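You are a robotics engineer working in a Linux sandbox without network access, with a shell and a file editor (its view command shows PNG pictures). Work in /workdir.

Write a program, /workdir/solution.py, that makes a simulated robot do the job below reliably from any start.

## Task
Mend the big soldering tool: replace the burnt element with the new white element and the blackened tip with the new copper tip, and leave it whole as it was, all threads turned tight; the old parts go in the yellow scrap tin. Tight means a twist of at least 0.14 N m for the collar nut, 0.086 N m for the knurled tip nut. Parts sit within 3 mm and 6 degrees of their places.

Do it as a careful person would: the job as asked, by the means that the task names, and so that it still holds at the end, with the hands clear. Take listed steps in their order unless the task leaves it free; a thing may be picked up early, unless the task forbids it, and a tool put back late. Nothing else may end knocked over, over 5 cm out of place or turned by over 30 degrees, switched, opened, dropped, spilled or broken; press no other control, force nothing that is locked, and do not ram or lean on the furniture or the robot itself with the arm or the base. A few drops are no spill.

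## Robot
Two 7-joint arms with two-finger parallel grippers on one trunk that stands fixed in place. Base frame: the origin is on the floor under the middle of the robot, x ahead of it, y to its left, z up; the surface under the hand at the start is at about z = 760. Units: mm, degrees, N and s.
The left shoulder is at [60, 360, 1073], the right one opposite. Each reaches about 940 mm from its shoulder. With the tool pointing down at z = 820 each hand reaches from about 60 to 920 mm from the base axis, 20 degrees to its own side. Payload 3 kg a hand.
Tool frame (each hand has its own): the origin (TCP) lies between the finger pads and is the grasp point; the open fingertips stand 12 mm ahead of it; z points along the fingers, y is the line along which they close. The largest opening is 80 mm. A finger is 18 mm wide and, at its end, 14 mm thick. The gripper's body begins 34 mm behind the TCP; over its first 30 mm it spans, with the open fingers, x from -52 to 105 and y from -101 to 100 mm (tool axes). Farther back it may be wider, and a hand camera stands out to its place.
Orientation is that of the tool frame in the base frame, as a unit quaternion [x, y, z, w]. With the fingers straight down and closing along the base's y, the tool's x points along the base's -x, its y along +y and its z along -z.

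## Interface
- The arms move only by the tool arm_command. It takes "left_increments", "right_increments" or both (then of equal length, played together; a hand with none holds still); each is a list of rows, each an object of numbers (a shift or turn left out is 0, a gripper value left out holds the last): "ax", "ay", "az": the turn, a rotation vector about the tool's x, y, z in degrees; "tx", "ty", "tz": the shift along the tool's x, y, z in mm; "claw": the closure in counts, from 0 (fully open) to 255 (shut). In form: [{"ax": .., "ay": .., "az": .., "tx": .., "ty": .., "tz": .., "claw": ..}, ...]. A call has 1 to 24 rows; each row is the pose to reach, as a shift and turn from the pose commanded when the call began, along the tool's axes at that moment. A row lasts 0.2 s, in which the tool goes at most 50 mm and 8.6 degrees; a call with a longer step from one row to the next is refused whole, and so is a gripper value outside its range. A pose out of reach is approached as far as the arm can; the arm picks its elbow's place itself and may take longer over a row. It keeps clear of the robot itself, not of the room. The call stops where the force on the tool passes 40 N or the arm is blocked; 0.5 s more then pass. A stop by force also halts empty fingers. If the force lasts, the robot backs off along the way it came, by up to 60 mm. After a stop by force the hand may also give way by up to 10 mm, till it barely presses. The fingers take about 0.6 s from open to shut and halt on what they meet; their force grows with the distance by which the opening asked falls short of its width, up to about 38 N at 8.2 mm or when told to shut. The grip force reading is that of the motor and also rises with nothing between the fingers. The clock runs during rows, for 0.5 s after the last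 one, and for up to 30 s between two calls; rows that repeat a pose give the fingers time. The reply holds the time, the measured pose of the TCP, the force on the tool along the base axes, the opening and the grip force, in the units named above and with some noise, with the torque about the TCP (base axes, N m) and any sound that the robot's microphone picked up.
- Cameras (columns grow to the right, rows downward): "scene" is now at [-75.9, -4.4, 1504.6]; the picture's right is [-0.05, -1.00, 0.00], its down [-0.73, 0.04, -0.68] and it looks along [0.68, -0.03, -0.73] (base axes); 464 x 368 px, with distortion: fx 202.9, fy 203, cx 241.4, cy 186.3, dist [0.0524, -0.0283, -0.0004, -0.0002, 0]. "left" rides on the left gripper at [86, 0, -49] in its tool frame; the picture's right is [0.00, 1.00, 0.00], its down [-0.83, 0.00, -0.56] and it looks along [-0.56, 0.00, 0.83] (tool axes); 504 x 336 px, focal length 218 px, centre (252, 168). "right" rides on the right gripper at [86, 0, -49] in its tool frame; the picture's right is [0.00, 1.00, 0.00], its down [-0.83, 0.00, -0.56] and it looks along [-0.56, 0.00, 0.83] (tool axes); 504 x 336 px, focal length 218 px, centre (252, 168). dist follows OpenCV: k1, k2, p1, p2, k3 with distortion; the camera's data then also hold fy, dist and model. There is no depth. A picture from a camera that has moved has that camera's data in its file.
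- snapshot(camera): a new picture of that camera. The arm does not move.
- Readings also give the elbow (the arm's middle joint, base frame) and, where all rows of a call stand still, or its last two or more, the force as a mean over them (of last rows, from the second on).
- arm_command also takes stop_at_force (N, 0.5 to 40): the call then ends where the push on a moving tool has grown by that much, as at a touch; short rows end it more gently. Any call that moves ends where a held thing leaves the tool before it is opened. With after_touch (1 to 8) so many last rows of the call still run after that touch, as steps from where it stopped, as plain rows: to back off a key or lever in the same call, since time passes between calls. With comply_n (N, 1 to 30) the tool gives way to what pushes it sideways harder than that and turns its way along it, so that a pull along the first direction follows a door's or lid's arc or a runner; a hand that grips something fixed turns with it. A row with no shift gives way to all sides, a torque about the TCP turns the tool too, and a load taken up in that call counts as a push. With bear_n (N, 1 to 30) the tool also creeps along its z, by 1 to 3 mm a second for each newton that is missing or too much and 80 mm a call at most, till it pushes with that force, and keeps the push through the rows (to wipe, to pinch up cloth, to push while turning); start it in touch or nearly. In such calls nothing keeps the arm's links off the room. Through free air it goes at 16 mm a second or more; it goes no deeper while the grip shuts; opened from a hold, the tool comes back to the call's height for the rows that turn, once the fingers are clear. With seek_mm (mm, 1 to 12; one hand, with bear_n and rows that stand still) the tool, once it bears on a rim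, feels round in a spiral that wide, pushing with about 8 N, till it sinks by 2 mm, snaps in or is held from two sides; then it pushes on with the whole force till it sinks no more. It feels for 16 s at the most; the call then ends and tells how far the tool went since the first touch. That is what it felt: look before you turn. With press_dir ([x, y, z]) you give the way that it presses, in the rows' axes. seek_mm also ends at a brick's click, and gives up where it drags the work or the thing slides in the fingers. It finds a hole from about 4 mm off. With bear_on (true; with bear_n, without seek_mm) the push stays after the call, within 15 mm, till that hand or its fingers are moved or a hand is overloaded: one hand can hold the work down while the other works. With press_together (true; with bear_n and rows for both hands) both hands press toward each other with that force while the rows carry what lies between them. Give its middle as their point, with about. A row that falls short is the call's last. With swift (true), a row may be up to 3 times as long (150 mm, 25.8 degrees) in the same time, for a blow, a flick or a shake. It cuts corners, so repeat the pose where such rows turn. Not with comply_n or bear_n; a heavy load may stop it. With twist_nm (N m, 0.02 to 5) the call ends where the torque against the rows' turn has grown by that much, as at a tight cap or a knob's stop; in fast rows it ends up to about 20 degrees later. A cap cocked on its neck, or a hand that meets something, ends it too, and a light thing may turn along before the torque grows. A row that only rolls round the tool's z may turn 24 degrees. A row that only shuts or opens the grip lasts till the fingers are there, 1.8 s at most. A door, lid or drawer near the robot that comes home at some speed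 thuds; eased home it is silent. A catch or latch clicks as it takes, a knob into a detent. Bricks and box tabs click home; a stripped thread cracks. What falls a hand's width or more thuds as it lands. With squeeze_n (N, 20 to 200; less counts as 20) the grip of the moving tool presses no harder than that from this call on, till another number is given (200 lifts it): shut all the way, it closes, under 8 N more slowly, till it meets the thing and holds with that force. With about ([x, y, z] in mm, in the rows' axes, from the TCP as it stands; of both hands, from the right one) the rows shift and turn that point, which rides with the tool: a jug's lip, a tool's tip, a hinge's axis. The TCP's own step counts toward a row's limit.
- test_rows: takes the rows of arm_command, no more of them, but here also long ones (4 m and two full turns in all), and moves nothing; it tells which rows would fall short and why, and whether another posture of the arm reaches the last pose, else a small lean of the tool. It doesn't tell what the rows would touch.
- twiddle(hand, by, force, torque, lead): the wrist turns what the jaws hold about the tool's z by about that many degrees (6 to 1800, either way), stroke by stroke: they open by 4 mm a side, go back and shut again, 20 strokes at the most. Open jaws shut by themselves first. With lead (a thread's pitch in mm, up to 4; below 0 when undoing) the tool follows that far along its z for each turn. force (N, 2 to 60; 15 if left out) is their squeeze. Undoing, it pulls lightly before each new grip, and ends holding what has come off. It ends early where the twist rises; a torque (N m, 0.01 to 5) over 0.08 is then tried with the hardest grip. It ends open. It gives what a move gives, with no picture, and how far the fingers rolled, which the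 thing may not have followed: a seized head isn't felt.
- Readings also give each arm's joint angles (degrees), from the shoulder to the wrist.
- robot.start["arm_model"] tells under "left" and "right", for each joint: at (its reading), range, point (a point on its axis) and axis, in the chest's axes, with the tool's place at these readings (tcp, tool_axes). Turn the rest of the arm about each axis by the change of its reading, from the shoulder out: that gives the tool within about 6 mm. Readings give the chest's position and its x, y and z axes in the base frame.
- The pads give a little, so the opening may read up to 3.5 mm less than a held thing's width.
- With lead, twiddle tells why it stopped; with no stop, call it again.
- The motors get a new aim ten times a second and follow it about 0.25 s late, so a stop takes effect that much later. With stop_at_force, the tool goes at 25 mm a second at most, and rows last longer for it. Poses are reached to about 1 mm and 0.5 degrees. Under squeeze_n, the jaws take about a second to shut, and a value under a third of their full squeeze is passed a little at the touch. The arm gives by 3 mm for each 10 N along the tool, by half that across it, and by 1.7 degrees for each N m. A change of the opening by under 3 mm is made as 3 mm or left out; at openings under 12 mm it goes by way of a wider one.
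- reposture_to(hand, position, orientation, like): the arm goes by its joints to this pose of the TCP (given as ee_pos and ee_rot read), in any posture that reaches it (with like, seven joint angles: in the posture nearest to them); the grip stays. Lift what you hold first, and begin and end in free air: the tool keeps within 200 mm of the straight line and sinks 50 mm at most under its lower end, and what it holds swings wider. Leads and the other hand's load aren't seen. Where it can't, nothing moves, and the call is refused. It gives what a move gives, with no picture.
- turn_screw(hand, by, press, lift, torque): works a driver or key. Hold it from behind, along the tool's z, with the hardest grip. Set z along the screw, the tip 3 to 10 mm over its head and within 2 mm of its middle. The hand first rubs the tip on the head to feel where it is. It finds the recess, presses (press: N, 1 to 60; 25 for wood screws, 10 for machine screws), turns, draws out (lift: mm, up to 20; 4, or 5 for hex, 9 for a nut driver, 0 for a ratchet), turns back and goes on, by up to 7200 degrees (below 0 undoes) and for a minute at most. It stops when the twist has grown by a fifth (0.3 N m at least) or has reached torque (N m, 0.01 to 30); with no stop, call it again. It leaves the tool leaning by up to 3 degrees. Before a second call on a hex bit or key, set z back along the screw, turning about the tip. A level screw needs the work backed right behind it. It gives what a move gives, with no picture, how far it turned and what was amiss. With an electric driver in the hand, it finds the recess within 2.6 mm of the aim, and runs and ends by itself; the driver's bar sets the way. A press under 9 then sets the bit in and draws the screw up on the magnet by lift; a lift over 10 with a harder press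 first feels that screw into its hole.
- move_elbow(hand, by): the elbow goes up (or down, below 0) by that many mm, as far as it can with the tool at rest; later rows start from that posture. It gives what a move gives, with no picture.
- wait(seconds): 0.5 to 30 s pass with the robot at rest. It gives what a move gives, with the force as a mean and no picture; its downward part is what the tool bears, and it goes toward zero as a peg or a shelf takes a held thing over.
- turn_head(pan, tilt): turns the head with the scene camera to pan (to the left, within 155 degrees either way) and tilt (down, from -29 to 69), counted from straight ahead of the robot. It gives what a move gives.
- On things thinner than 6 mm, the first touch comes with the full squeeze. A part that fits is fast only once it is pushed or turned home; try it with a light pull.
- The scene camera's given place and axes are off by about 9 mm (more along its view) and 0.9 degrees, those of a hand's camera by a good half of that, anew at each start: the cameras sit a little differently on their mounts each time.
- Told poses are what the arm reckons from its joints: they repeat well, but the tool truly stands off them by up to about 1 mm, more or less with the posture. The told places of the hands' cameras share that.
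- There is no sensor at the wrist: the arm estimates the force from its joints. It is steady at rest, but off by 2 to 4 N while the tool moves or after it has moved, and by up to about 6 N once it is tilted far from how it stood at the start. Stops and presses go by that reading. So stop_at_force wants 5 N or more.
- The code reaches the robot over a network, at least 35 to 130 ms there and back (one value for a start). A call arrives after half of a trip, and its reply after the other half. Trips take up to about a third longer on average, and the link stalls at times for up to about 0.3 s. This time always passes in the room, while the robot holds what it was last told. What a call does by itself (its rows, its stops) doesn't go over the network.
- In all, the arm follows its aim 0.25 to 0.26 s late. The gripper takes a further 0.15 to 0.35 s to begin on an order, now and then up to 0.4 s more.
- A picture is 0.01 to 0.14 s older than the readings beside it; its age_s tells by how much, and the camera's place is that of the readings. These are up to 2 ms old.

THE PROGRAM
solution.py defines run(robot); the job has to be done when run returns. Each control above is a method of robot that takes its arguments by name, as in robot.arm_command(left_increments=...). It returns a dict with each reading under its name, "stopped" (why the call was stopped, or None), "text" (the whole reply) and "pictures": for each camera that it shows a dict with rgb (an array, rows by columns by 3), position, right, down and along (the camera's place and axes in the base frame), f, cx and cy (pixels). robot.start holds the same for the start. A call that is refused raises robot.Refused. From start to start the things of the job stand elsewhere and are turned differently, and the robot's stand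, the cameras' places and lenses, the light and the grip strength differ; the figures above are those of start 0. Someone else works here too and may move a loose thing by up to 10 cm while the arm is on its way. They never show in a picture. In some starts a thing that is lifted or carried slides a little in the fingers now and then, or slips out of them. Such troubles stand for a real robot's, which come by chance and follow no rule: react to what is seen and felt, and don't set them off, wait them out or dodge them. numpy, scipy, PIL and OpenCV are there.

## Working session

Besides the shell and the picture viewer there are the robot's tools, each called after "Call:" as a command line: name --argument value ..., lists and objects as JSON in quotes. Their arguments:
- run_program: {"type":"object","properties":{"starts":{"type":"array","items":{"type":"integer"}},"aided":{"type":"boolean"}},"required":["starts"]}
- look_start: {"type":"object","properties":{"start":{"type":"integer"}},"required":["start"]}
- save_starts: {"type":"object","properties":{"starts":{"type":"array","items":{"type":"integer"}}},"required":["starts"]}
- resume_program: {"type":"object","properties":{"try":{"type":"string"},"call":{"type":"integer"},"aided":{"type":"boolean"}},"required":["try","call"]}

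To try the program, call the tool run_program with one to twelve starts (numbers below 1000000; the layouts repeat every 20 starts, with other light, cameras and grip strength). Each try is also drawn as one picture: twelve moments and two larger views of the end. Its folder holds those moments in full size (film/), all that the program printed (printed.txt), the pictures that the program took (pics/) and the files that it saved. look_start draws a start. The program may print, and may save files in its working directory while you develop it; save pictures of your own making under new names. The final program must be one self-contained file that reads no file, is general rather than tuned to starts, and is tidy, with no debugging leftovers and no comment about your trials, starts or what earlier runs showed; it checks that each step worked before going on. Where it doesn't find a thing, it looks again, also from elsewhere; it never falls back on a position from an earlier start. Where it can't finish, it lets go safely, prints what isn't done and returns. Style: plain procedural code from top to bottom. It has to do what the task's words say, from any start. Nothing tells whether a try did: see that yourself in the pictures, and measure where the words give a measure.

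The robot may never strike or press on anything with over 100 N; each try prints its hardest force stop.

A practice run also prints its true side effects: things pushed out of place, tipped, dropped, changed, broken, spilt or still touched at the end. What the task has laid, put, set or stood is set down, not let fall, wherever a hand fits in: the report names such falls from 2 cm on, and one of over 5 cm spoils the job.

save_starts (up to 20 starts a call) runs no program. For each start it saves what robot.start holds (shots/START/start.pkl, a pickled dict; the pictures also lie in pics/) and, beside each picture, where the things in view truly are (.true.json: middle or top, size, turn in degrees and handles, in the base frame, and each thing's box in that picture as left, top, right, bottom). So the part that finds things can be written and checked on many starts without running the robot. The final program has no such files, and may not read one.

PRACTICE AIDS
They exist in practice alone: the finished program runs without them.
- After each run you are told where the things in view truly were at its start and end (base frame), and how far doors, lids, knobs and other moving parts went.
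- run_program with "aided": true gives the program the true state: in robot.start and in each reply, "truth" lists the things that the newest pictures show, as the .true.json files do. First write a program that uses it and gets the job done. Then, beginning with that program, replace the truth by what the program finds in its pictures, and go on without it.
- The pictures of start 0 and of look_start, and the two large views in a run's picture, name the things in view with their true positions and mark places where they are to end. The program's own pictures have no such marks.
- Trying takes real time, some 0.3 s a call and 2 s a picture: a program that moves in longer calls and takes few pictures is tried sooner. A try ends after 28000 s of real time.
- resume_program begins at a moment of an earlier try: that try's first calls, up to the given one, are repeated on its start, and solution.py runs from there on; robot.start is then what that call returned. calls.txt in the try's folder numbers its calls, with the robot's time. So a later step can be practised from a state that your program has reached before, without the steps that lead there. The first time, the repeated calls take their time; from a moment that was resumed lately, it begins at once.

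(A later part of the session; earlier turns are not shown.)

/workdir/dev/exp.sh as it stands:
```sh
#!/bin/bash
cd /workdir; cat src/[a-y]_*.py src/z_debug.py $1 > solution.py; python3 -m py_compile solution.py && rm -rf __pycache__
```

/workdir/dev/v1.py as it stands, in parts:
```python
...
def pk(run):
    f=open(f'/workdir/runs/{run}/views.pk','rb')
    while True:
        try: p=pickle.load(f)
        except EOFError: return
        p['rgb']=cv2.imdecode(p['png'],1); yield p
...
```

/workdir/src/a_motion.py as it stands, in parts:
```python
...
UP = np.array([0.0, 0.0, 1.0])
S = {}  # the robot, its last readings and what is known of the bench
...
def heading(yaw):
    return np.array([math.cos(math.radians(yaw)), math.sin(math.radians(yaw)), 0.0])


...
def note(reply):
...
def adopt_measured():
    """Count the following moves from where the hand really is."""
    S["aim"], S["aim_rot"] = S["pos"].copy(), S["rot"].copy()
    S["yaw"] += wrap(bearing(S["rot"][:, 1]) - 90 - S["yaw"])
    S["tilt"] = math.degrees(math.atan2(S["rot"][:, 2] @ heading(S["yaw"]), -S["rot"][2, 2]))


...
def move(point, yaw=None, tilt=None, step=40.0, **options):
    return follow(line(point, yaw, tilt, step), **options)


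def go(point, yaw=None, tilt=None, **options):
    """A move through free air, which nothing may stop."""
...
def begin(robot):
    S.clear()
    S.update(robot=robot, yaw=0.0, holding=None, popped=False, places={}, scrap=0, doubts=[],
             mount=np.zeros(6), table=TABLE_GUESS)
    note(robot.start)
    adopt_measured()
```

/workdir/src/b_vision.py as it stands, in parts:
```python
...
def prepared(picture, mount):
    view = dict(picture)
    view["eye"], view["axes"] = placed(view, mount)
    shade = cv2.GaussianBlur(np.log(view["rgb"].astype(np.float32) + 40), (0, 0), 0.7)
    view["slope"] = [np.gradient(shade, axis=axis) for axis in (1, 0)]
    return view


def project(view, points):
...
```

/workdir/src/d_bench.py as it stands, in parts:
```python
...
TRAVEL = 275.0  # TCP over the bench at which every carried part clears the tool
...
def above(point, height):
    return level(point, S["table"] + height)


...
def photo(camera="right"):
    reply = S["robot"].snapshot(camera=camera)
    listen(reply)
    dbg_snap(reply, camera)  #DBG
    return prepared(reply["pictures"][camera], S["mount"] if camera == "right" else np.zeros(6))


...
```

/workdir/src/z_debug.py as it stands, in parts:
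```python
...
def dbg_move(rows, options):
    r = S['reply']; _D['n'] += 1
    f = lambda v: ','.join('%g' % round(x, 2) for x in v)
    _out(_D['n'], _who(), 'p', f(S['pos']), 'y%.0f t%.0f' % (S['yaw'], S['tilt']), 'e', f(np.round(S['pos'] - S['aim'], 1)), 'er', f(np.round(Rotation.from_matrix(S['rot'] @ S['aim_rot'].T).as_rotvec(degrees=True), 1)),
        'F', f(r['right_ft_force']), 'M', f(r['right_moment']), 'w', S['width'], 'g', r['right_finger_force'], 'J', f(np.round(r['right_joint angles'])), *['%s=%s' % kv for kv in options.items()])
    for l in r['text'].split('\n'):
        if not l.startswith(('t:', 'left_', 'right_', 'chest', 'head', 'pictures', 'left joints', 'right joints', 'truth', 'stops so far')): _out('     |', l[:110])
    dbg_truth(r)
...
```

Call:
run_program --starts '[60,61,62,63,64,67,71,73]' --aided true

```text
start 60: the program ran to its end; ended at 705 s after 439 calls; force stops 0; side effects: none; picture: runs/036_start60/film.png
truly, at the start (base frame, mm): steel barrel middle [566.0, -142.0, 907.0], turned -135.0 degrees; vented heat shield middle [566.0, -142.0, 894.0], turned -135.0 degrees; copper tip middle [686.0, -64.0, 790.0], turned 45.0 degrees; tip sleeve middle [566.0, -142.0, 949.0], turned -135.0 degrees; white element middle [658.0, -92.0, 793.0], turned 45.0 degrees; collar nut middle [566.0, -142.0, 867.0], turned -135.0 degrees; knurled tip nut middle [566.0, -142.0, 936.0], turned -135.0 degrees; blackened tip middle [566.0, -142.0, 951.0], turned -135.0 degrees; scrap top [534.0, -53.0, 764.0], turned 58.0 degrees; soldering tool leaflet middle [691.0, -305.0, 888.0], turned -135.0 degrees; dispenser cold tap lever middle [902.0, -89.0, 1021.0], turned to -0.0 degrees (shut 0.0, open 25.0)
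truly, at the end (base frame, mm): ceramic spacer middle [418.0, -161.0, 774.0], turned 71.0 degrees; steel barrel middle [499.0, -271.0, 791.0], turned -121.0 degrees; vented heat shield middle [498.0, -272.0, 778.0], turned -113.0 degrees; copper tip middle [686.0, -64.0, 790.0], turned 45.0 degrees; tip sleeve middle [471.0, -201.0, 769.0], turned -120.0 degrees; white element middle [658.0, -92.0, 793.0], turned 45.0 degrees; collar nut middle [498.0, -272.0, 776.0], turned 131.0 degrees; knurled tip nut middle [432.0, -190.0, 768.0], turned 39.0 degrees; burnt element middle [566.0, -141.0, 883.0], turned -134.0 degrees; blackened tip middle [541.0, -42.0, 769.0], turned -33.0 degrees; scrap top [534.0, -53.0, 764.0], turned 58.0 degrees; soldering tool leaflet middle [691.0, -305.0, 888.0], turned -135.0 degrees; yellow scrap tin middle [534.0, -53.0, 771.0], turned 58.0 degrees; dispenser hot tap lever middle [980.0, -12.0, 1021.0], turned to -0.0 degrees (shut 0.0, open 25.0)
truly, parts that move: dispenser cold tap lever turns from 0 (shut) to 25 (open) degrees: -0 at the start, -0 to -0 on the way, -0 at the end; dispenser hot tap lever turns from 0 (shut) to 25 (open) degrees: -0 at the start, -0 to -0 on the way, -0 at the end
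Stopped because the spacer could not be moved. Not done: take off the spacer; scrap the burnt element; fit the white element; push the element home; put back the spacer; put back barrel, shield and collar; fit the copper tip; put back the sleeve; put back the tip nut; tighten the tip nut; tighten the collar nut; take the hand clear.

start 61: the program ran to its end; ended at 1357 s after 856 calls; force stops 0; side effects: none; picture: runs/036_start61/film.png
truly, at the start (base frame, mm): steel barrel middle [495.0, -71.0, 907.0], turned -135.0 degrees; vented heat shield middle [495.0, -71.0, 894.0], turned -135.0 degrees; copper tip middle [615.0, 7.0, 790.0], turned 45.0 degrees; tip sleeve middle [495.0, -71.0, 949.0], turned -135.0 degrees; white element middle [587.0, -21.0, 793.0], turned 45.0 degrees; collar nut middle [495.0, -71.0, 867.0], turned -135.0 degrees; knurled tip nut middle [495.0, -71.0, 936.0], turned -135.0 degrees; blackened tip middle [495.0, -71.0, 951.0], turned -135.0 degrees; scrap top [547.0, 71.0, 764.0], turned -7.0 degrees; soldering tool leaflet middle [620.0, -234.0, 888.0], turned -135.0 degrees; dispenser cold tap lever middle [832.0, -18.0, 1021.0], turned to -0.0 degrees (shut 0.0, open 25.0); dispenser hot tap lever middle [909.0, 59.0, 1021.0], turned to -0.0 degrees (shut 0.0, open 25.0); yellow scrap tin middle [547.0, 71.0, 771.0], turned -7.0 degrees; black plant pot middle [905.0, -413.0, 1055.0], turned 50.0 degrees; black plant pot middle [905.0, -413.0, 1045.0], turned 80.0 degrees
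truly, at the end (base frame, mm): vented heat shield middle [495.0, -71.0, 894.0], turned -101.0 degrees; copper tip middle [494.0, -70.0, 951.0], turned 80.0 degrees; tip sleeve middle [495.0, -70.0, 949.0], turned -111.0 degrees; white element middle [495.0, -71.0, 883.0], turned -37.0 degrees; collar nut middle [495.0, -71.0, 867.0], turned 168.0 degrees; knurled tip nut middle [495.0, -71.0, 936.0], turned 55.0 degrees; burnt element middle [546.0, 99.0, 770.0], turned -99.0 degrees; blackened tip middle [534.0, 74.0, 769.0], turned 74.0 degrees; scrap top [547.0, 71.0, 764.0], turned -7.0 degrees; yellow scrap tin middle [547.0, 71.0, 771.0], turned -7.0 degrees; soldering tool leaflet middle [620.0, -234.0, 888.0], turned -135.0 degrees; dispenser cold tap lever middle [832.0, -18.0, 1021.0], turned to -0.0 degrees (shut 0.0, open 25.0)
truly, parts that move: dispenser cold tap lever turns from 0 (shut) to 25 (open) degrees: -0 at the start, -0 to -0 on the way, -0 at the end; dispenser hot tap lever turns from 0 (shut) to 25 (open) degrees: -0 at the start, -0 to -0 on the way, -0 at the end
The soldering tool is mended, with both nuts tight.

start 62: the program ran to its end; ended at 1363 s after 855 calls; force stops 0; side effects: none; picture: runs/036_start62/film.png
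truly, at the start (base frame, mm): steel barrel middle [450.0, -50.0, 907.0], turned -90.0 degrees; vented heat shield middle [450.0, -50.0, 894.0], turned -90.0 degrees; copper tip middle [480.0, 90.0, 790.0], turned 90.0 degrees; tip sleeve middle [450.0, -50.0, 949.0], turned -90.0 degrees; white element middle [480.0, 50.0, 793.0], turned 90.0 degrees; collar nut middle [450.0, -50.0, 867.0], turned -90.0 degrees; knurled tip nut middle [450.0, -50.0, 936.0], turned -90.0 degrees; blackened tip middle [450.0, -50.0, 951.0], turned -90.0 degrees; scrap top [409.0, 143.0, 764.0], turned -96.0 degrees; dispenser cold tap lever middle [651.0, 225.0, 1021.0], turned to -0.0 degrees (shut 0.0, open 25.0); dispenser hot tap lever middle [651.0, 335.0, 1021.0], turned to -0.0 degrees (shut 0.0, open 25.0); soldering tool leaflet middle [654.0, -77.0, 888.0], turned -90.0 degrees; white water dispenser middle [768.0, 280.0, 1056.0], turned 90.0 degrees
truly, at the end (base frame, mm): steel barrel middle [450.0, -50.0, 907.0], turned -46.0 degrees; vented heat shield middle [450.0, -50.0, 894.0], turned -22.0 degrees; copper tip middle [450.0, -50.0, 951.0], turned 117.0 degrees; tip sleeve middle [450.0, -50.0, 949.0], turned -55.0 degrees; white element middle [450.0, -50.0, 883.0], turned -4.0 degrees; collar nut middle [450.0, -50.0, 867.0], turned 42.0 degrees; knurled tip nut middle [450.0, -50.0, 936.0], turned 58.0 degrees; burnt element middle [385.0, 161.0, 770.0], turned -174.0 degrees; blackened tip middle [416.0, 158.0, 769.0], turned -150.0 degrees; scrap top [409.0, 143.0, 764.0], turned -96.0 degrees; dispenser hot tap lever middle [651.0, 335.0, 1021.0], turned to -0.0 degrees (shut 0.0, open 25.0); dispenser cold tap lever middle [651.0, 225.0, 1021.0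], turned to -0.0 degrees (shut 0.0, open 25.0); soldering tool leaflet middle [654.0, -77.0, 888.0], turned -90.0 degrees; yellow scrap tin middle [409.0, 143.0, 771.0], turned -96.0 degrees; white water dispenser middle [768.0, 280.0, 1056.0], turned 90.0 degrees
truly, parts that move: dispenser cold tap lever turns from 0 (shut) to 25 (open) degrees: -0 at the start, -0 to -0 on the way, -0 at the end; dispenser hot tap lever turns from 0 (shut) to 25 (open) degrees: -0 at the start, -0 to -0 on the way, -0 at the end
The soldering tool is mended, with both nuts tight.

start 63: the program ran to its end; ended at 1339 s after 821 calls; force stops 0; side effects: none; picture: runs/036_start63/film.png
truly, at the start (base frame, mm): steel barrel middle [636.0, -142.0, 907.0], turned -135.0 degrees; vented heat shield middle [636.0, -142.0, 894.0], turned -135.0 degrees; copper tip middle [757.0, -64.0, 790.0], turned 45.0 degrees; tip sleeve middle [636.0, -142.0, 949.0], turned -135.0 degrees; white element middle [728.0, -92.0, 793.0], turned 45.0 degrees; collar nut middle [636.0, -142.0, 867.0], turned -135.0 degrees; knurled tip nut middle [636.0, -142.0, 936.0], turned -135.0 degrees; blackened tip middle [636.0, -142.0, 951.0], turned -135.0 degrees; scrap top [701.0, 20.0, 764.0], turned -135.0 degrees; soldering tool leaflet middle [761.0, -305.0, 888.0], turned -135.0 degrees; yellow scrap tin middle [701.0, 20.0, 771.0], turned -135.0 degrees
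truly, at the end (base frame, mm): steel barrel middle [637.0, -141.0, 907.0], turned -96.0 degrees; vented heat shield middle [637.0, -141.0, 894.0], turned -89.0 degrees; copper tip middle [637.0, -141.0, 951.0], turned 72.0 degrees; tip sleeve middle [637.0, -141.0, 949.0], turned -98.0 degrees; white element middle [636.0, -142.0, 883.0], turned -34.0 degrees; collar nut middle [636.0, -142.0, 867.0], turned 144.0 degrees; knurled tip nut middle [637.0, -141.0, 936.0], turned 40.0 degrees; burnt element middle [719.0, 11.0, 770.0], turned 153.0 degrees; blackened tip middle [711.0, 35.0, 769.0], turned -36.0 degrees; scrap top [701.0, 20.0, 764.0], turned -135.0 degrees; dispenser cold tap lever middle [973.0, -89.0, 1021.0], turned to -0.0 degrees (shut 0.0, open 25.0); yellow scrap tin middle [701.0, 20.0, 771.0], turned -135.0 degrees; soldering tool leaflet middle [761.0, -305.0, 888.0], turned -135.0 degrees
truly, parts that move: dispenser cold tap lever turns from 0 (shut) to 25 (open) degrees: -0 at the start, -0 to -0 on the way, -0 at the end
The soldering tool is mended, with both nuts tight.

start 64: the program ran to its end; ended at 1292 s after 807 calls; force stops 0; side effects: none; picture: runs/036_start64/film.png
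truly, at the start (base frame, mm): steel barrel middle [601.0, -106.0, 907.0], turned -135.0 degrees; vented heat shield middle [601.0, -106.0, 894.0], turned -135.0 degrees; copper tip middle [721.0, -28.0, 790.0], turned 45.0 degrees; tip sleeve middle [601.0, -106.0, 949.0], turned -135.0 degrees; white element middle [693.0, -57.0, 793.0], turned 45.0 degrees; collar nut middle [601.0, -106.0, 867.0], turned -135.0 degrees; knurled tip nut middle [601.0, -106.0, 936.0], turned -135.0 degrees; blackened tip middle [601.0, -106.0, 951.0], turned -135.0 degrees; scrap top [660.0, 35.0, 764.0], turned 151.0 degrees; soldering tool leaflet middle [726.0, -269.0, 888.0], turned -135.0 degrees; yellow scrap tin middle [660.0, 35.0, 771.0], turned 151.0 degrees
truly, at the end (base frame, mm): steel barrel middle [601.0, -106.0, 907.0], turned -96.0 degrees; vented heat shield middle [601.0, -106.0, 894.0], turned -83.0 degrees; copper tip middle [601.0, -106.0, 951.0], turned 76.0 degrees; tip sleeve middle [601.0, -106.0, 949.0], turned -104.0 degrees; white element middle [601.0, -106.0, 883.0], turned -42.0 degrees; collar nut middle [601.0, -106.0, 867.0], turned 160.0 degrees; knurled tip nut middle [601.0, -106.0, 936.0], turned 44.0 degrees; burnt element middle [657.0, 54.0, 770.0], turned 53.0 degrees; blackened tip middle [647.0, 36.0, 769.0], turned 59.0 degrees; scrap top [660.0, 35.0, 764.0], turned 151.0 degrees; yellow scrap tin middle [660.0, 35.0, 771.0], turned 151.0 degrees; soldering tool leaflet middle [726.0, -269.0, 888.0], turned -135.0 degrees
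truly, parts that move: dispenser cold tap lever turns from 0 (shut) to 25 (open) degrees: -0 at the start, -0 to -0 on the way, -0 at the end; dispenser hot tap lever turns from 0 (shut) to 25 (open) degrees: -0 at the start, -0 to -0 on the way, -0 at the end
The soldering tool is mended, with both nuts tight.

start 67: the program ran to its end; ended at 524 s after 341 calls; force stops 0; side effects: none; picture: runs/036_start67/film.png
truly, at the start (base frame, mm): steel barrel middle [566.0, -141.0, 907.0], turned -135.0 degrees; vented heat shield middle [566.0, -141.0, 894.0], turned -135.0 degrees; copper tip middle [686.0, -64.0, 790.0], turned 45.0 degrees; tip sleeve middle [566.0, -141.0, 949.0], turned -135.0 degrees; white element middle [658.0, -92.0, 793.0], turned 45.0 degrees; collar nut middle [566.0, -141.0, 867.0], turned -135.0 degrees; knurled tip nut middle [566.0, -141.0, 936.0], turned -135.0 degrees; blackened tip middle [566.0, -141.0, 951.0], turned -135.0 degrees; scrap top [631.0, 20.0, 764.0], turned -135.0 degrees; soldering tool leaflet middle [691.0, -305.0, 888.0], turned -135.0 degrees; dispenser cold tap lever middle [902.0, -89.0, 1021.0], turned to -0.0 degrees (shut 0.0, open 25.0)
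truly, at the end (base frame, mm): ceramic spacer middle [456.0, -129.0, 768.0], turned -127.0 degrees; steel barrel middle [497.0, -271.0, 791.0], turned -121.0 degrees; vented heat shield middle [497.0, -272.0, 778.0], turned -122.0 degrees; copper tip middle [686.0, -64.0, 790.0], turned 45.0 degrees; tip sleeve middle [471.0, -201.0, 769.0], turned -120.0 degrees; white element middle [658.0, -92.0, 793.0], turned 45.0 degrees; collar nut middle [497.0, -272.0, 776.0], turned 131.0 degrees; knurled tip nut middle [432.0, -190.0, 768.0], turned 39.0 degrees; burnt element middle [437.0, -247.0, 793.0], turned -130.0 degrees; blackened tip middle [639.0, 30.0, 769.0], turned -45.0 degrees; scrap top [631.0, 20.0, 764.0], turned -135.0 degrees; soldering tool leaflet middle [691.0, -305.0, 888.0], turned -135.0 degrees; yellow scrap tin middle [631.0, 20.0, 771.0], turned -135.0 degrees
truly, parts that move: dispenser cold tap lever turns from 0 (shut) to 25 (open) degrees: -0 at the start, -0 to -0 on the way, -0 at the end; dispenser hot tap lever turns from 0 (shut) to 25 (open) degrees: -0 at the start, -0 to -0 on the way, -0 at the end
Stopped because the way into the scrap tin is blocked. Not done: scrap the burnt element; fit the white element; push the element home; put back the spacer; put back barrel, shield and collar; fit the copper tip; put back the sleeve; put back the tip nut; tighten the tip nut; tighten the collar nut; take the hand clear.

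start 71: the program ran to its end; ended at 568 s after 354 calls; force stops 0; side effects: none; picture: runs/036_start71/film.png
truly, at the start (base frame, mm): steel barrel middle [530.0, -177.0, 907.0], turned -135.0 degrees; vented heat shield middle [530.0, -177.0, 894.0], turned -135.0 degrees; copper tip middle [651.0, -99.0, 790.0], turned 45.0 degrees; tip sleeve middle [530.0, -177.0, 949.0], turned -135.0 degrees; white element middle [622.0, -127.0, 793.0], turned 45.0 degrees; collar nut middle [530.0, -177.0, 867.0], turned -135.0 degrees; knurled tip nut middle [530.0, -177.0, 936.0], turned -135.0 degrees; blackened tip middle [530.0, -177.0, 951.0], turned -135.0 degrees; scrap top [572.0, -37.0, 764.0], turned -33.0 degrees; dispenser cold tap lever middle [867.0, -124.0, 1021.0], turned to -0.0 degrees (shut 0.0, open 25.0); soldering tool leaflet middle [655.0, -340.0, 888.0], turned -135.0 degrees; dispenser hot tap lever middle [945.0, -47.0, 1021.0], turned to -0.0 degrees (shut 0.0, open 25.0); yellow scrap tin middle [572.0, -37.0, 771.0], turned -33.0 degrees; black plant pot middle [940.0, -519.0, 1055.0], turned 50.0 degrees
truly, at the end (base frame, mm): ceramic spacer middle [420.0, -166.0, 768.0], turned -145.0 degrees; steel barrel middle [464.0, -306.0, 791.0], turned -120.0 degrees; vented heat shield middle [463.0, -306.0, 778.0], turned -120.0 degrees; copper tip middle [651.0, -99.0, 790.0], turned 45.0 degrees; tip sleeve middle [435.0, -238.0, 769.0], turned -123.0 degrees; white element middle [622.0, -127.0, 793.0], turned 45.0 degrees; collar nut middle [463.0, -307.0, 776.0], turned 131.0 degrees; knurled tip nut middle [397.0, -225.0, 768.0], turned 37.0 degrees; burnt element middle [403.0, -283.0, 793.0],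 turned -151.0 degrees; blackened tip middle [557.0, -31.0, 769.0], turned 61.0 degrees; scrap top [572.0, -37.0, 764.0], turned -33.0 degrees; soldering tool leaflet middle [655.0, -340.0, 888.0], turned -135.0 degrees; yellow scrap tin middle [572.0, -37.0, 771.0], turned -33.0 degrees
truly, parts that move: dispenser cold tap lever turns from 0 (shut) to 25 (open) degrees: -0 at the start, -0 to -0 on the way, -0 at the end; dispenser hot tap lever turns from 0 (shut) to 25 (open) degrees: -0 at the start, -0 to -0 on the way, -0 at the end
Stopped because the way into the scrap tin is blocked. Not done: scrap the burnt element; fit the white element; push the element home; put back the spacer; put back barrel, shield and collar; fit the copper tip; put back the sleeve; put back the tip nut; tighten the tip nut; tighten the collar nut; take the hand clear.

start 73: the program ran to its end; ended at 1456 s after 921 calls; force stops 0; side effects: none; picture: runs/036_start73/film.png
truly, at the start (base frame, mm): steel barrel middle [566.0, -71.0, 907.0], turned -135.0 degrees; vented heat shield middle [566.0, -71.0, 894.0], turned -135.0 degrees; copper tip middle [686.0, 7.0, 790.0], turned 45.0 degrees; tip sleeve middle [566.0, -71.0, 949.0], turned -135.0 degrees; white element middle [658.0, -21.0, 793.0], turned 45.0 degrees; collar nut middle [566.0, -71.0, 867.0], turned -135.0 degrees; knurled tip nut middle [566.0, -71.0, 936.0], turned -135.0 degrees; blackened tip middle [566.0, -71.0, 951.0], turned -135.0 degrees; scrap top [631.0, 90.0, 764.0], turned -135.0 degrees; soldering tool leaflet middle [691.0, -234.0, 888.0], turned -135.0 degrees; yellow scrap tin middle [631.0, 90.0, 771.0], turned -135.0 degrees; dispenser cold tap lever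 middle [902.0, -19.0, 1021.0], turned to -0.0 degrees (shut 0.0, open 25.0); dispenser hot tap lever middle [980.0, 59.0, 1021.0], turned to -0.0 degrees (shut 0.0, open 25.0)
truly, at the end (base frame, mm): steel barrel middle [566.0, -71.0, 907.0], turned -107.0 degrees; vented heat shield middle [566.0, -70.0, 894.0], turned -106.0 degrees; copper tip middle [566.0, -71.0, 951.0], turned 61.0 degrees; tip sleeve middle [566.0, -72.0, 949.0], turned -107.0 degrees; white element middle [566.0, -71.0, 883.0], turned -30.0 degrees; collar nut middle [566.0, -71.0, 867.0], turned -140.0 degrees; knurled tip nut middle [566.0, -71.0, 936.0], turned 54.0 degrees; burnt element middle [612.0, 109.0, 770.0], turned -54.0 degrees; blackened tip middle [636.0, 104.0, 769.0], turned -20.0 degrees; scrap top [630.0, 91.0, 764.0], turned -135.0 degrees; soldering tool leaflet middle [691.0, -234.0, 888.0], turned -135.0 degrees; yellow scrap tin middle [630.0, 91.0, 771.0], turned -135.0 degrees; dispenser cold tap lever middle [902.0, -19.0, 1021.0], turned to -0.0 degrees (shut 0.0, open 25.0)
truly, parts that move: dispenser cold tap lever turns from 0 (shut) to 25 (open) degrees: -0 at the start, -0 to -0 on the way, -0 at the end; dispenser hot tap lever turns from 0 (shut) to 25 (open) degrees: -0 at the start, -0 to -0 on the way, -0 at the end
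The soldering tool is mended, with both nuts tight.
```

```bash
cd /workdir; for s in 67 71; do echo == $s; awk '/STEP scrap the burnt/{f=1} f' runs/036_start$s/log.txt | grep "# TIN\|GIVEUP\|HELD" | cut -c1-140 | head -16; done; echo; awk '/STEP take off the spacer/{f=1} f' runs/036_start60/log.txt | cut -c1-170 | head -48
```

```text
== 67
  # HELD old element grip [ 0.1 -0.  55.3] true-est [ 0.3 -0.5  0.8] tilt 0
  # TIN [632.3  21.  760.8] 44 0.79 [260]
  # TIN2 [-22. -20.   0.] 44 0.49 44 -30
  # TIN [632.3  21.  760.8] 44 0.79 [224]
  # TIN2 [-22. -20.   0.] 44 0.49 44 -30
  # TIN [632.3  21.  760.8] 44 0.79 [256]
  # TIN2 [-22. -20.   0.] 44 0.49 44 -30
  # TIN [632.3  21.  760.8] 44 0.79 [244]
  # TIN2 [-22. -20.   0.] 44 0.49 44 -30
  # GIVEUP the way into the scrap tin is blocked
  # HELD old element look [ 0.1 -0.  55.3] true-est [-0.5 -0.1  0.8] tilt 0
  # HELD old element down -0.3 [ 0.1 -0.  55.3] true-est [-0.5 -0.4  0.5] tilt 0
== 71
  # HELD old element grip [-0.  -0.  54.5] true-est [-0.4 -0.4 -0.6] tilt 1
  # TIN [571.7 -35.6 760.4] 148 0.61 [244]
  # TIN2 [ 24. -16.   0.] 148 0.46 148 -30
  # TIN [571.7 -35.6 760.4] 148 0.60 [244]
  # TIN2 [ 24. -16.   0.] 148 0.46 148 -30
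  # TIN [571.7 -35.6 760.4] 148 0.62 [248]
  # TIN2 [ 26. -18.   0.] 148 0.46 148 -30
  # TIN [571.7 -35.6 760.4] 148 0.61 [252]
  # TIN2 [ 24. -16.   0.] 148 0.46 148 -30
  # GIVEUP the way into the scrap tin is blocked
  # HELD old element look [-0.  -0.  54.5] true-est [-0.7 -0.5 -1.3] tilt 0
  # HELD old element down -1.5 [-0.  -0.  54.5] true-est [ 0.  -0.6 -1.1] tilt 0

  # STEP take off the spacer
267 rest<straighten_arm<take p 497.7,-271,1160 y-10 t0 e -0.7,1,0 er 0.1,-0,0.3 F 0,0.6,-1.4 M -0.14,0.06,0.02 w 28.9 g 0.0 J 41,-23,-26,127,-10,74,30
268 rest<straighten_arm<take p 450.1,-419.4,1219.5 y0 t0 e 0.1,0.6,-0.5 er 0.1,-0.3,0 F -1,1.2,-2.6 M -0.25,-0.08,0 w 28.9 g 0.0 J 37,-38,-33,126,-19,87,10
269 straighten_arm<take<transfer p 450,-418.9,1219.6 y0 t0 e 0,1.1,-0.4 er 0.1,-0.5,-0.1 F 1,0,-2.1 M -0.09,0.06,0.1 w 28.9 g 0.0 J -3,-30,-5,126,-2,83,-6 reposture=1
270 over_tool<take<transfer p 564.8,-143.4,1219.1 y-0 t0 e -1.1,-1.9,-0.5 er 0,-0,-0 F 0.1,0.8,-0.3 M -0.14,0.11,0.03 w 43.7 g 0.1 J 8,-3,15,100,0,82,23
271 over_tool<take<transfer p 565.2,-141.9,1219.5 y-10 t0 e -0.7,-0.4,-0.1 er 0.1,-0,0.3 F 0.9,0.6,-0.4 M -0.13,0.22,0.03 w 43.7 g 0.1 J 8,-2,15,99,1,83,33
272 settle<take<transfer p 564.5,-141.3,906.5 y-10 t0 e -1.4,0.2,0.3 er 0.1,-0,0.4 F -0.3,0.5,-1.2 M -0.19,-0.14,0.01 w 43.7 g 0.1 J 9,14,14,127,-6,39,37
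273 settle<take<transfer p 566.2,-142.1,905.9 y-10 t0 e 0.3,-0.6,-0.3 er 0.1,-0,-0.2 F -0.2,0.7,-1.6 M -0.14,-0.07,0.1 w 43.7 g 0.0 J 9,15,14,127,-6,39,38
274 settle<take<transfer p 566.6,-141.3,906 y-10 t0 e 0.7,0.2,-0.2 er -0.3,0.1,-0.2 F -0.9,0.6,-1.9 M -0.12,-0.05,0.09 w 43.7 g 0.1 J 10,15,14,126,-6,40,38
275 settle<take<transfer p 565.1,-142,905.9 y-10 t0 e -0.8,-0.5,-0.3 er 0.1,-0,-0.2 F -0.8,1.1,-2.1 M -0.18,-0.02,0.15 w 43.7 g 0.0 J 9,14,14,127,-5,39,38
276 take<transfer<run p 565.3,-142,884.1 y-10 t0 e -0.6,-0.5,-0.1 er 0.1,-0,-0.2 F -1.6,0.7,-1 M -0.11,-0.09,0.03 w 43.7 g 0.0 J 10,17,14,127,-6,36,38 stop_at_force=8
277 jaws<take<transfer p 565.2,-142,884.2 y-10 t0 e -0.7,-0.5,-0 er 0.1,-0,-0.2 F -1.5,0.4,-1 M -0.08,-0.04,0.01 w 8.6 g 30.1 J 10,17,14,127,-6,36,38
      T burnt:566,-142,850-916/-135/1
  # MISSED spacer None 8.6
278 jaws<take<transfer p 565.2,-142,884.2 y-10 t0 e -0.7,-0.5,-0 er 0.1,-0,-0.2 F -1.6,0.5,-1.2 M -0.11,-0.04,0.03 w 43.3 g 0.1 J 10,17,14,127,-6,36,38
      T burnt:566,-142,850-916/-135/0
279 rise<take<transfer p 565.1,-141.9,1036 y-10 t0 e -0.8,-0.4,0.3 er 0.1,-0,-0.2 F -0.2,0.2,-1.9 M -0.05,0.01,0.08 w 43.3 g 0.1 J 8,2,15,121,-1,57,34
280 over_tool<take<transfer p 565.1,-141.7,1035.5 y-10 t0 e -0.8,-0.2,-0.2 er 0.1,-0,-0.2 F -0.3,0.1,-1.6 M -0.07,-0.02,0.12 w 43.3 g 0.0 J 8,3,15,121,-1,56,34
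281 over_tool<take<transfer p 565.1,-141.8,1035.5 y-10 t0 e -0.8,-0.3,-0.2 er 0.1,-0,-0.2 F -0.3,0.1,-1.6 M -0.07,-0.02,0.12 w 43.3 g 0.1 J 8,3,15,121,-1,56,34
282 settle<take<transfer p 564.5,-141.6,905.9 y-10 t0 e -1.4,-0.1,-0.3 er 0.1,-0,-0.2 F 0.4,-0.5,0.2 M -0.11,0.03,0.12 w 43.3 g 0.1 J 10,14,14,127,-5,39,38
283 settle<take<transfer p 567.1,-141.3,906.1 y-10 t0 e 1.2,0.2,-0.1 er 0.1,-0,0.4 F 0.7,-0.4,-0.3 M -0.08,0.11,0.07 w 43.3 g 0.0 J 10,15,14,127,-5,39,37
284 settle<take<transfer p 565.3,-142.2,905.9 y-10 t0 e -0.6,-0.7,-0.3 er 0.1,-0,-0.2 F 1,-0.1,-0.7 M -0.03,0.21,0.07 w 43.3 g 0.0 J 10,14,14,127,-5,39,38
285 settle<take<transfer p 566.2,-140.8,906.9 y-10 t0 e 0.3,0.7,0.7 er 0.1,-0,-0.2 F 1.2,-0.6,-0.8 M 0,0.2,0.03 w 43.3 g 0.1 J 10,14,14,127,-5,39,38
286 take<transfer<run p 566.1,-141.6,884.4 y-10 t0 e 0.2,-0.1,0.2 er 0.1,-0,-0.2 F 0.3,0.4,0 M -0.15,0.12,0.03 w 43.3 g 0.0 J 10,17,13,127,-6,36,38 stop_at_force=8
287 jaws<take<transfer p 566.3,-141.5,884.6 y-10 t0 e 0.4,0,0.4 er -0.3,0,-0.2 F -0.3,-1.7,0.3 M -0.2,0.23,0.11 w 8.6 g 29.7 J 10,17,13,127,-7,37,39
      T burnt:566,-141,850-916/-135/1
  # MISSED spacer None 8.6
288 jaws<take<transfer p 566.3,-141.5,884.6 y-10 t0 e 0.4,0,0.4 er -0.3,0,-0.2 F 0.4,0.6,0.1 M -0.14,0.22,0.1 w 43.3 g 0.0 J 10,17,13,127,-7,37,39
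      T burnt:566,-141,850-916/-134/0
289 rise<take<transfer p 565.9,-140.8,1037 y-10 t0 e 0,0.7,1.3 er -0.3,0,-0.2 F -0.8,0.1,-1 M -0.08,0.12,-0.06 w 43.3 g 0.1 J 9,3,14,120,-1,57,35
290 look<search<transfer p 565.7,-140.9,1036.2 y-37 t0 e -0.2,0.6,0.5 er -0.3,0.2,-0.2 F -0.7,0,-2.1 M -0.21,0.11,-0.09 w 43.3 g 0.0 J 10,3,14,120,-1,57,61
291 snap right look<search<transfer
292 look<search<transfer p 565.8,-141,1036.3 y53 t0 e -0.1,0.5,0.6 er -0.2,-0.1,-0.1 F -0.6,0.2,-1.3 M -0.04,0.04,0 w 43.3 g 0.1 J 8,3,16,121,-1,57,-29
293 snap right look<search<transfer
294 look<search<transfer p 566.1,-140.5,1036.4 y143 t0 e 0.2,1,0.7 er -0.3,-0.1,-0.2 F -0.4,1,-1.9 M -0.15,0.01,0.02 w 43.3 g 0.2 J 6,3,17,120,-2,57,-119
295 snap right look<search<transfer
  # SEARCH spacer [ 584.  -114.9  760.7] 0.13
296 look<search<transfer p 565.8,-140.7,1036.2 y-7 t0 e -0.1,0.8,0.5 er -0.3,0.2,-0.3 F 0,-0.2,-1 M -0.04,0.15,-0.06 w 43.3 g 0.0 J 10,3,14,120,-1,57,31
297 look<search<transfer p 565.9,-140.7,1036.5 y-37 t0 e 0,0.8,0.8 er -0.1,-0.1,-0.1 F -0.2,0.8,-1.9 M -0.19,0.12,0.07 w 43.3 g 0.0 J 11,3,13,121,-1,57,61
298 snap right look<search<transfer
299 look<search<transfer p 565.9,-140.6,1036.4 y53 t0 e 0,0.9,0.7 er -0.2,-0.2,0 F -0.6,0.5,-1.9 M -0.05,0,0.01 w 43.3 g 0.1 J 9,3,15,121,-1,57,-29
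300 snap right look<search<transfer
301 look<search<transfer p 565.7,-140.8,1036.3 y143 t0 e -0.2,0.7,0.6 er -0.4,-0.1,-0.2 F -0.3,-0.3,-1.3 M 0.07,0.02,0.03 w 43.3 g 0.0 J 7,3,16,120,-1,57,-119
302 snap right look<search<transfer
  # SEARCH spacer [650.1 -99.4 761.3] 0.18
303 look<search<transfer p 565.9,-140.7,1036.7 y-7 t0 e 0,0.8,1 er -0.6,-0.1,-0.1 F -0.6,-1.1,-0.6 M 0.07,-0.01,0.03 w 43.3 g 0.0 J 11,3,13,120,-1,57,31
304 look<search<transfer p 565.9,-140.5,1036 y-37 t0 e 0,1,0.3 er -0.1,0,-0.1 F -0.3,0,-1.6 M 0.02,0.07,0.05 w 43.3 g 0.1 J 12,3,12,120,-1,57,61
305 snap right look<search<transfer
```

```bash
cd /workdir && awk '/STEP lift off barrel/{f=1} /STEP take off the spacer/{f=0} f' runs/036_start60/log.txt | sed 's/ er [^ ]*//; s/ M [^ ]*//; s/ J [^ ]*//' | cut -c1-190 | head -44; awk '/STEP take off the spacer/{f=1} f' runs/036_start60/log.txt | grep "  # " | cut -c1-110 | tail -n +5 | head -30
```

```text
  # STEP lift off barrel, shield and collar
246 over_tool<take<transfer p 566.3,-142,1035.2 y175 t0 e 0.4,-0.5,-0.5 F 0,0,-1.7 w 29.2 g 0.0
247 over_tool<take<transfer p 566,-141.2,1035.5 y27 t0 e 0.1,0.3,-0.2 F -0.1,0.4,-1.9 w 29.2 g 0.0
248 over_tool<take<transfer p 566.1,-141.2,1035.3 y-10 t0 e 0.2,0.3,-0.4 F -0.2,-0.2,-1.1 w 29.2 g 0.0
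249 settle<take<transfer p 566,-141.4,956.8 y-10 t0 e 0.1,0.1,0.1 F 0.1,0.4,-0.8 w 29.2 g 0.0
250 take<transfer<run p 566,-141,933.8 y-10 t0 e 0.1,0.5,-0.9 F 0,0.6,-1.5 w 29.2 g 0.2 stop_at_force=8
251 jaws<take<transfer p 566.2,-141.4,934.7 y-10 t0 e 0.3,0.1,-0 F 0.1,0.9,-1.9 w 12.9 g 29.9
      T barrel:566,-141,876-938/-121/0 shield:566,-141,878-910/-112/0 collar:566,-141,858-890/131/0
  # HELD barrel grip [ 0.3 -0.  58. ] true-est [-0.   0.4  0.7] tilt 0
252 take<transfer<run p 565.8,-141.2,940.7 y-10 t0 e -0.1,0.3,-0 F 0.5,0.3,-3.4 w 12.9 g 29.9 stop_at_force=12
      T barrel:566,-141,882-944/-121/0 shield:566,-141,884-916/-113/0
253 take<transfer<run p 566,-141.2,974.7 y-10 t0 e 0.1,0.3,-0 F 0.5,0.4,-2.9 w 12.9 g 29.8 stop_at_force=12
      T barrel:566,-141,916-978/-121/0 shield:566,-141,918-950/-113/0 collar:566,-141,891-922/131/0
254 take<transfer<run p 566.1,-142.1,1035.6 y-10 t0 e 0.2,-0.6,-0.1 F -0.1,0.6,-2.7 w 12.9 g 29.6
      T barrel:566,-141,977-1039/-121/0 shield:566,-141,979-1011/-113/0 collar:567,-141,952-983/131/0
255 park<transfer<run p 498.5,-272.3,1035.2 y-10 t0 e 0.4,-0.3,-0.5 F 0.5,1,-3.6 w 12.9 g 30.1
     | heard: thud
      T barrel:498,-272,977-1039/-121/0 shield:499,-272,979-1011/-113/0 collar:499,-272,952-983/131/0
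256 look<check_hold<park p 498.8,-272,1035.1 y-10 t0 e 0.7,-0,-0.6 F 0.4,0.9,-3.7 w 12.9 g 29.8
      T barrel:499,-272,977-1039/-121/0
257 snap right look<check_hold<park
      T spacer:418,-161,756-793/71/90 burnt:566,-141,850-916/-135/0
  # HOLD barrel 1.1 0.32
  # HELD barrel look [ 0.3 -0.  58. ] true-est [-0.5  0.   0.1] tilt 0
258 lower<park<transfer p 498.8,-271.9,1035.1 y-10 t0 e 0.4,0.1,-0.6 F 0.4,0.9,-3.7 w 12.9 g 30.4
259 lower<park<transfer p 498.4,-272.5,869.9 y-10 t0 e 0,-0.5,-0.8 F -0.6,0.5,-0.7 w 12.9 g 29.6
      T barrel:499,-272,811-873/-121/0 shield:498,-273,813-845/-113/0 collar:498,-273,786-818/131/0
260 settle<lower<park p 498.5,-271.8,859.3 y-10 t0 e 0.1,0.2,0.6 F -0.2,-0.3,-1.2 w 12.9 g 30.6
      T barrel:499,-271,800-862/-121/0 shield:498,-272,802-834/-113/0 collar:498,-272,775-807/130/0
261 settle<lower<park p 498.5,-271.7,858.8 y-10 t0 e 0.1,0.3,0.1 F -0.3,-0.3,-1.2 w 12.9 g 30.3
      T collar:498,-272,775-806/130/0
262 lower<park<transfer p 498.6,-271.8,834.3 y-10 t0 e 0.2,0.2,0.3 F -0.7,-0.1,-0.4 w 12.9 g 30.1 stop_at_force=6
      T barrel:499,-271,775-837/-121/0 shield:498,-272,777-809/-113/0 collar:498,-272,760-791/131/0
263 lower<park<transfer p 498.6,-271.7,821.6 y-10 t0 e 0.2,0.3,-0.1 F -0.2,0.6,-1.6 w 12.9 g 29.6 stop_at_force=6
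      T barrel:499,-271,763-825/-121/0 shield:498,-272,765-797/-113/0
264 lower<park<transfer p 498.9,-271.9,818.9 y-10 t0 e 0.5,0.1,0 F 0.1,0.1,-0.9 w 12.9 g 30.3 stop_at_force=5
     | stopped in row 6 (right hand): the force on the tool changed by as much as was asked; the commanded pose now l
      T barrel:499,-271,760-822/-121/0 shield:498,-272,762-794/-113/0
  # HELD barrel down 0.2 [ 0.3 -0.  58. ] true-est [-0.1  0.9  0.9] tilt 0
265 jaws<release<park p 498.9,-271.8,819 y-10 t0 e 0.5,0.2,0.1 F 0,0.3,-0.8 w 28.9 g 0.0
266 rise<park<transfer p 498.4,-271.3,1034.8 y-10 t0 e 0,0.7,-0.9 F -1,1,-1.5 w 28.9 g 0.2
  # SEARCH spacer [650.1 -99.4 761.3] 0.18
  # SEARCH spacer [714.2 -36.  761.1] 0.28
  # HIGH spacer [ 0.4 -0.2  0.4] 0.26 872.7218208164536 79.71990613379984 -10.280093866200154
  # CLOSE spacer [714.5 -35.6 760.7] [ 0.3  0.4 -0.4] 0.24 true(old) [-296.5 -125.4   -4.7] yaw 71 tilt 90
  # MISSED spacer stopped in row 5 (right hand): the force on the tool changed by as much as was asked; the co
  # SEARCH spacer [714.3 -35.7 761.5] 0.22
  # HIGH spacer [ 0.1 -1.   0.3] 0.28 872.7218208164536 79.71990613379984 -10.280093866200154
  # CLOSE spacer [714.5 -35.9 760.5] [ 0.2 -0.2 -1. ] 0.25 true(old) [-296.5 -125.1   -4.5] yaw 71 tilt 90
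  # MISSED spacer stopped in row 5 (right hand): the force on the tool changed by as much as was asked; the co
  # SEARCH spacer [714.7 -35.8 761.3] 0.23
  # HIGH spacer [-0.1 -0.3  0. ] 0.27 872.7218208164536 79.71990613379984 -10.280093866200154
  # CLOSE spacer [714.6 -35.8 760.8] [-0.1  0.  -0.5] 0.25 true(old) [-296.6 -125.2   -4.8] yaw 71 tilt 90
  # MISSED spacer stopped in row 5 (right hand): the force on the tool changed by as much as was asked; the co
  # SEARCH spacer [714.5 -35.8 761.1] 0.23
  # HIGH spacer [ 0.1 -0.2  0.4] 0.27 872.7218208164536 79.71990613379984 -10.280093866200154
  # CLOSE spacer [714.6 -35.7 760.8] [ 0.1  0.1 -0.3] 0.25 true(old) [-296.6 -125.3   -4.8] yaw 71 tilt 90
  # MISSED spacer stopped in row 5 (right hand): the force on the tool changed by as much as was asked; the co
  # SEARCH spacer [714.6 -35.7 761.4] 0.22
  # SEARCH spacer [714.5 -35.6 761.2] 0.23
  # HIGH spacer [-0.1 -0.8  0.4] 0.26 872.7218208164536 79.71990613379984 -10.280093866200154
  # CLOSE spacer [714.5 -35.8 760.8] [ 0.  -0.2 -0.4] 0.24 true(old) [-296.5 -125.2   -4.8] yaw 71 tilt 90
  # MISSED spacer stopped in row 5 (right hand): the force on the tool changed by as much as was asked; the co
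  # SEARCH spacer [714.5 -35.5 761. ] 0.22
  # HIGH spacer [ 0.3 -0.3 -0.1] 0.26 872.7218208164536 79.71990613379984 -10.280093866200154
  # CLOSE spacer [714.8 -35.8 761.1] [ 0.3 -0.3  0.1] 0.24 true(old) [-296.8 -125.2   -5.1] yaw 71 tilt 90
  # MISSED spacer stopped in row 5 (right hand): the force on the tool changed by as much as was asked; the co
  # SEARCH spacer [714.7 -35.7 761.1] 0.21
  # SEARCH spacer [746.8  -3.8 761. ] 0.22
  # SEARCH spacer [714.5 -36.2 761.3] 0.27
  # GIVEUP the spacer could not be moved
```

```bash
cd /workdir && grep -n "spacer:" runs/036_start60/log.txt | head -5 | cut -c1-160; awk '/STEP undo the collar/{f=1} /STEP lift off barrel/{f=0} f' runs/036_start60/log.txt | sed 's/ er [^ ]*//; s/ M [^ ]*//; s/ J [^ ]*//' | cut -c1-170 | tail -22; for s in 61 62 63 64 67 71 73; do awk '/STEP lift off barrel/{f=1} /STEP take off the spacer/{f=0} f' runs/036_start$s/log.txt | grep -o "spacer:[^ ]*" | tr '\n' ' '; echo; done; cat dev/mont.py | head -20; ls runs/036_start60/film; sed -n 250,258p runs/036_start60/calls.txt
```

```text
375:      T spacer:418,-161,756-793/71/90 burnt:566,-141,850-916/-135/0
231 swing<undo_collar<run p 562.3,-142.1,881.9 y175 t-77 e -0.6,-0.8,0.7 F 1.8,-0.3,-0.5 w 38.2 g 29.7
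      T collar:566,-142,858-889/-46/0
232 jaws<undo_collar<run p 563.3,-141.2,881.8 y175 t-77 e 0.4,0.1,0.6 F 2.5,3.8,-1.2 w 54.2 g 0.0
233 swing<undo_collar<run p 566.2,-138.3,881.8 y85 t-77 e 0.1,0.2,0.6 F -3.1,5,-2.1 w 54.2 g 0.1
234 jaws<grip_collar<undo_collar p 565.7,-138.2,882 y85 t-77 e -0.4,0.3,0.8 F -3.2,5,-2.2 w 38.2 g 30.0
235 swing<undo_collar<run p 561.8,-142,882.5 y175 t-77 e -1.1,-0.7,0.8 F -0.7,1,-2.5 w 38.2 g 30.2
      T collar:566,-142,858-890/44/0
236 jaws<undo_collar<run p 561.8,-142,882.5 y175 t-77 e -1.1,-0.7,0.8 F 2.6,4,-3.9 w 54.2 g 0.0
237 swing<undo_collar<run p 566.1,-138.1,883.1 y85 t-77 e -0,0.4,1.4 F -2.7,6.1,-1.9 w 54.2 g 0.1
238 jaws<grip_collar<undo_collar p 565.9,-138.4,882.9 y85 t-77 e -0.2,0.1,1.2 F -2.8,6,-1.5 w 38.2 g 30.2
239 swing<undo_collar<run p 562.2,-141.8,882.9 y175 t-77 e -0.7,-0.5,1.2 F 2.7,2.2,-2 w 38.2 g 30.1
      T collar:566,-141,858-890/134/0
240 undo_collar<run p 563.2,-140.5,886.2 y175 t-77 e 0.3,0.8,0.5 F 1.6,3.9,-1.7 w 38.2 g 30.4 stop_at_force=8
      T barrel:566,-141,876-938/-117/0 shield:566,-140,878-910/-117/0 collar:567,-140,862-893/134/0
241 undo_collar<run p 563.2,-141.5,884.6 y175 t-77 e 0.3,-0.2,0 F 2,3.8,-1 w 38.2 g 30.0 stop_at_force=6
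     | stopped in row 4 (right hand): the force on the tool changed by as much as was asked; the commanded pose now l
      T barrel:566,-142,876-938/-118/0 shield:568,-142,878-910/-110/0 collar:567,-141,857-893/132/5
242 jaws<leave_collar<undo_collar p 563.2,-141.5,884.6 y175 t-77 e 0.3,-0.2,0 F 2,3.7,-1.2 w 58.1 g 0.1
      T shield:567,-142,878-910/-110/0 collar:566,-142,858-890/131/0
243 leave_collar<undo_collar<run p 495,-135.9,889.9 y175 t-77 e 0.1,-0.2,-0.6 F 4.5,3.7,-2 w 58.1 g 0.1
244 leave_collar<undo_collar<run p 494.5,-136.2,1035.6 y175 t-77 e -0.4,-0.5,-0.1 F 2.7,3.7,-3.4 w 58.1 g 0.0
245 rise<leave_collar<undo_collar p 494.8,-136.4,1035.2 y175 t0 e -0.1,-0.7,-0.5 F 1,0.3,-1.9 w 58.1 g 0.0
spacer:495,-70,860-876/-135/0 
spacer:450,-50,860-876/-80/0 
spacer:637,-141,860-876/-126/0 
spacer:601,-106,860-876/-122/0 
spacer:566,-141,860-876/-128/0 
spacer:530,-177,861-877/-145/0 
spacer:566,-71,860-876/-128/0 
import sys,cv2,numpy as np,os
# usage: mont.py out scale cols [crop=x0,y0,x1,y1] files...
out,scale,cols=sys.argv[1],float(sys.argv[2]),int(sys.argv[3])
fs=sys.argv[4:];crop=None
if fs[0].startswith('crop='): crop=list(map(int,fs[0][5:].split(',')));fs=fs[1:]
ims=[]
for f in fs:
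    im=cv2.imread(f)
    if "rot" in os.environ: im=im[::-1,::-1]
    if crop: im=im[crop[1]:crop[3],crop[0]:crop[2]]
    im=cv2.resize(im,None,fx=scale,fy=scale,interpolation=cv2.INTER_CUBIC)
    cv2.putText(im,os.path.basename(f)[:-4],(3,14),0,0.5,(0,0,255),1)
    ims.append(im)
h=max(i.shape[0] for i in ims);w=max(i.shape[1] for i in ims)
ims=[cv2.copyMakeBorder(i,0,h-i.shape[0],0,w-i.shape[1],0) for i in ims]
while len(ims)%cols: ims.append(ims[0]*0)
cv2.imwrite(out,np.vstack([np.hstack(ims[i:i+cols]) for i in range(0,len(ims),cols)]))
00_0s.png
01_32s.png
02_58s.png
03_92s.png
04_132s.png
05_169s.png
06_237s.png
07_295s.png
08_412s.png
09_571s.png
10_635s.png
11_705s.png
250 404.9 s arm_command
251 405.9 s arm_command
252 407.4 s arm_command
253 408.4 s arm_command
254 410.1 s arm_command
255 412.5 s arm_command
256 413.6 s arm_command
257 415.0 s arm_command
258 416.1 s arm_command
```

```bash
cd /workdir
cat > dev/v3.py <<'E'
from v1 import *
ims=[]
for run in ('036_start67','036_start71','036_start61'):
    k=0
    for p in pk(run):
        if p['who'].startswith('look<scrap') and p['S']['holding']=='old element' and k==0:
            k=1; s=p['S']; v=prepared(p,s['mount']); im=p['rgb'][:,:,::-1].copy()
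            c=[s['tin']+22*UP+a*60*heading(s['tin yaw'])+b*37.5*heading(s['tin yaw']+90) for a,b in ((1,1),(1,-1),(-1,-1),(-1,1))]
            cv2.polylines(im,[project(v,np.array(c)).astype(np.int32)],True,(0,0,255),1); ims.append(im)
cv2.imwrite('/workdir/pics/tin2.png',cv2.resize(np.hstack(ims),None,fx=.8,fy=.8,interpolation=cv2.INTER_AREA))
E
cd dev && python3 v3.py; cd ..; cat > dev/exp6.py <<'E'

def run(robot):
    begin(robot); S.update(table=760.7, axis=np.array([565.9, -141.5, 851.0]), yaw=-10.0)
    adopt_measured(); start = S['aim'].copy()
    for h, step in ((6, 1), (40, 4)):
        move(start + h * UP, step=step, stop_at_force=12)
    photo(); go(start + 62 * UP, step=25); photo()
    go(above(start, TRAVEL), step=25); photo()
    note(robot.wait(seconds=2)); dbg_move([], {}); photo()
E
dev/exp.sh dev/exp6.py
```

```text
(no output)
```

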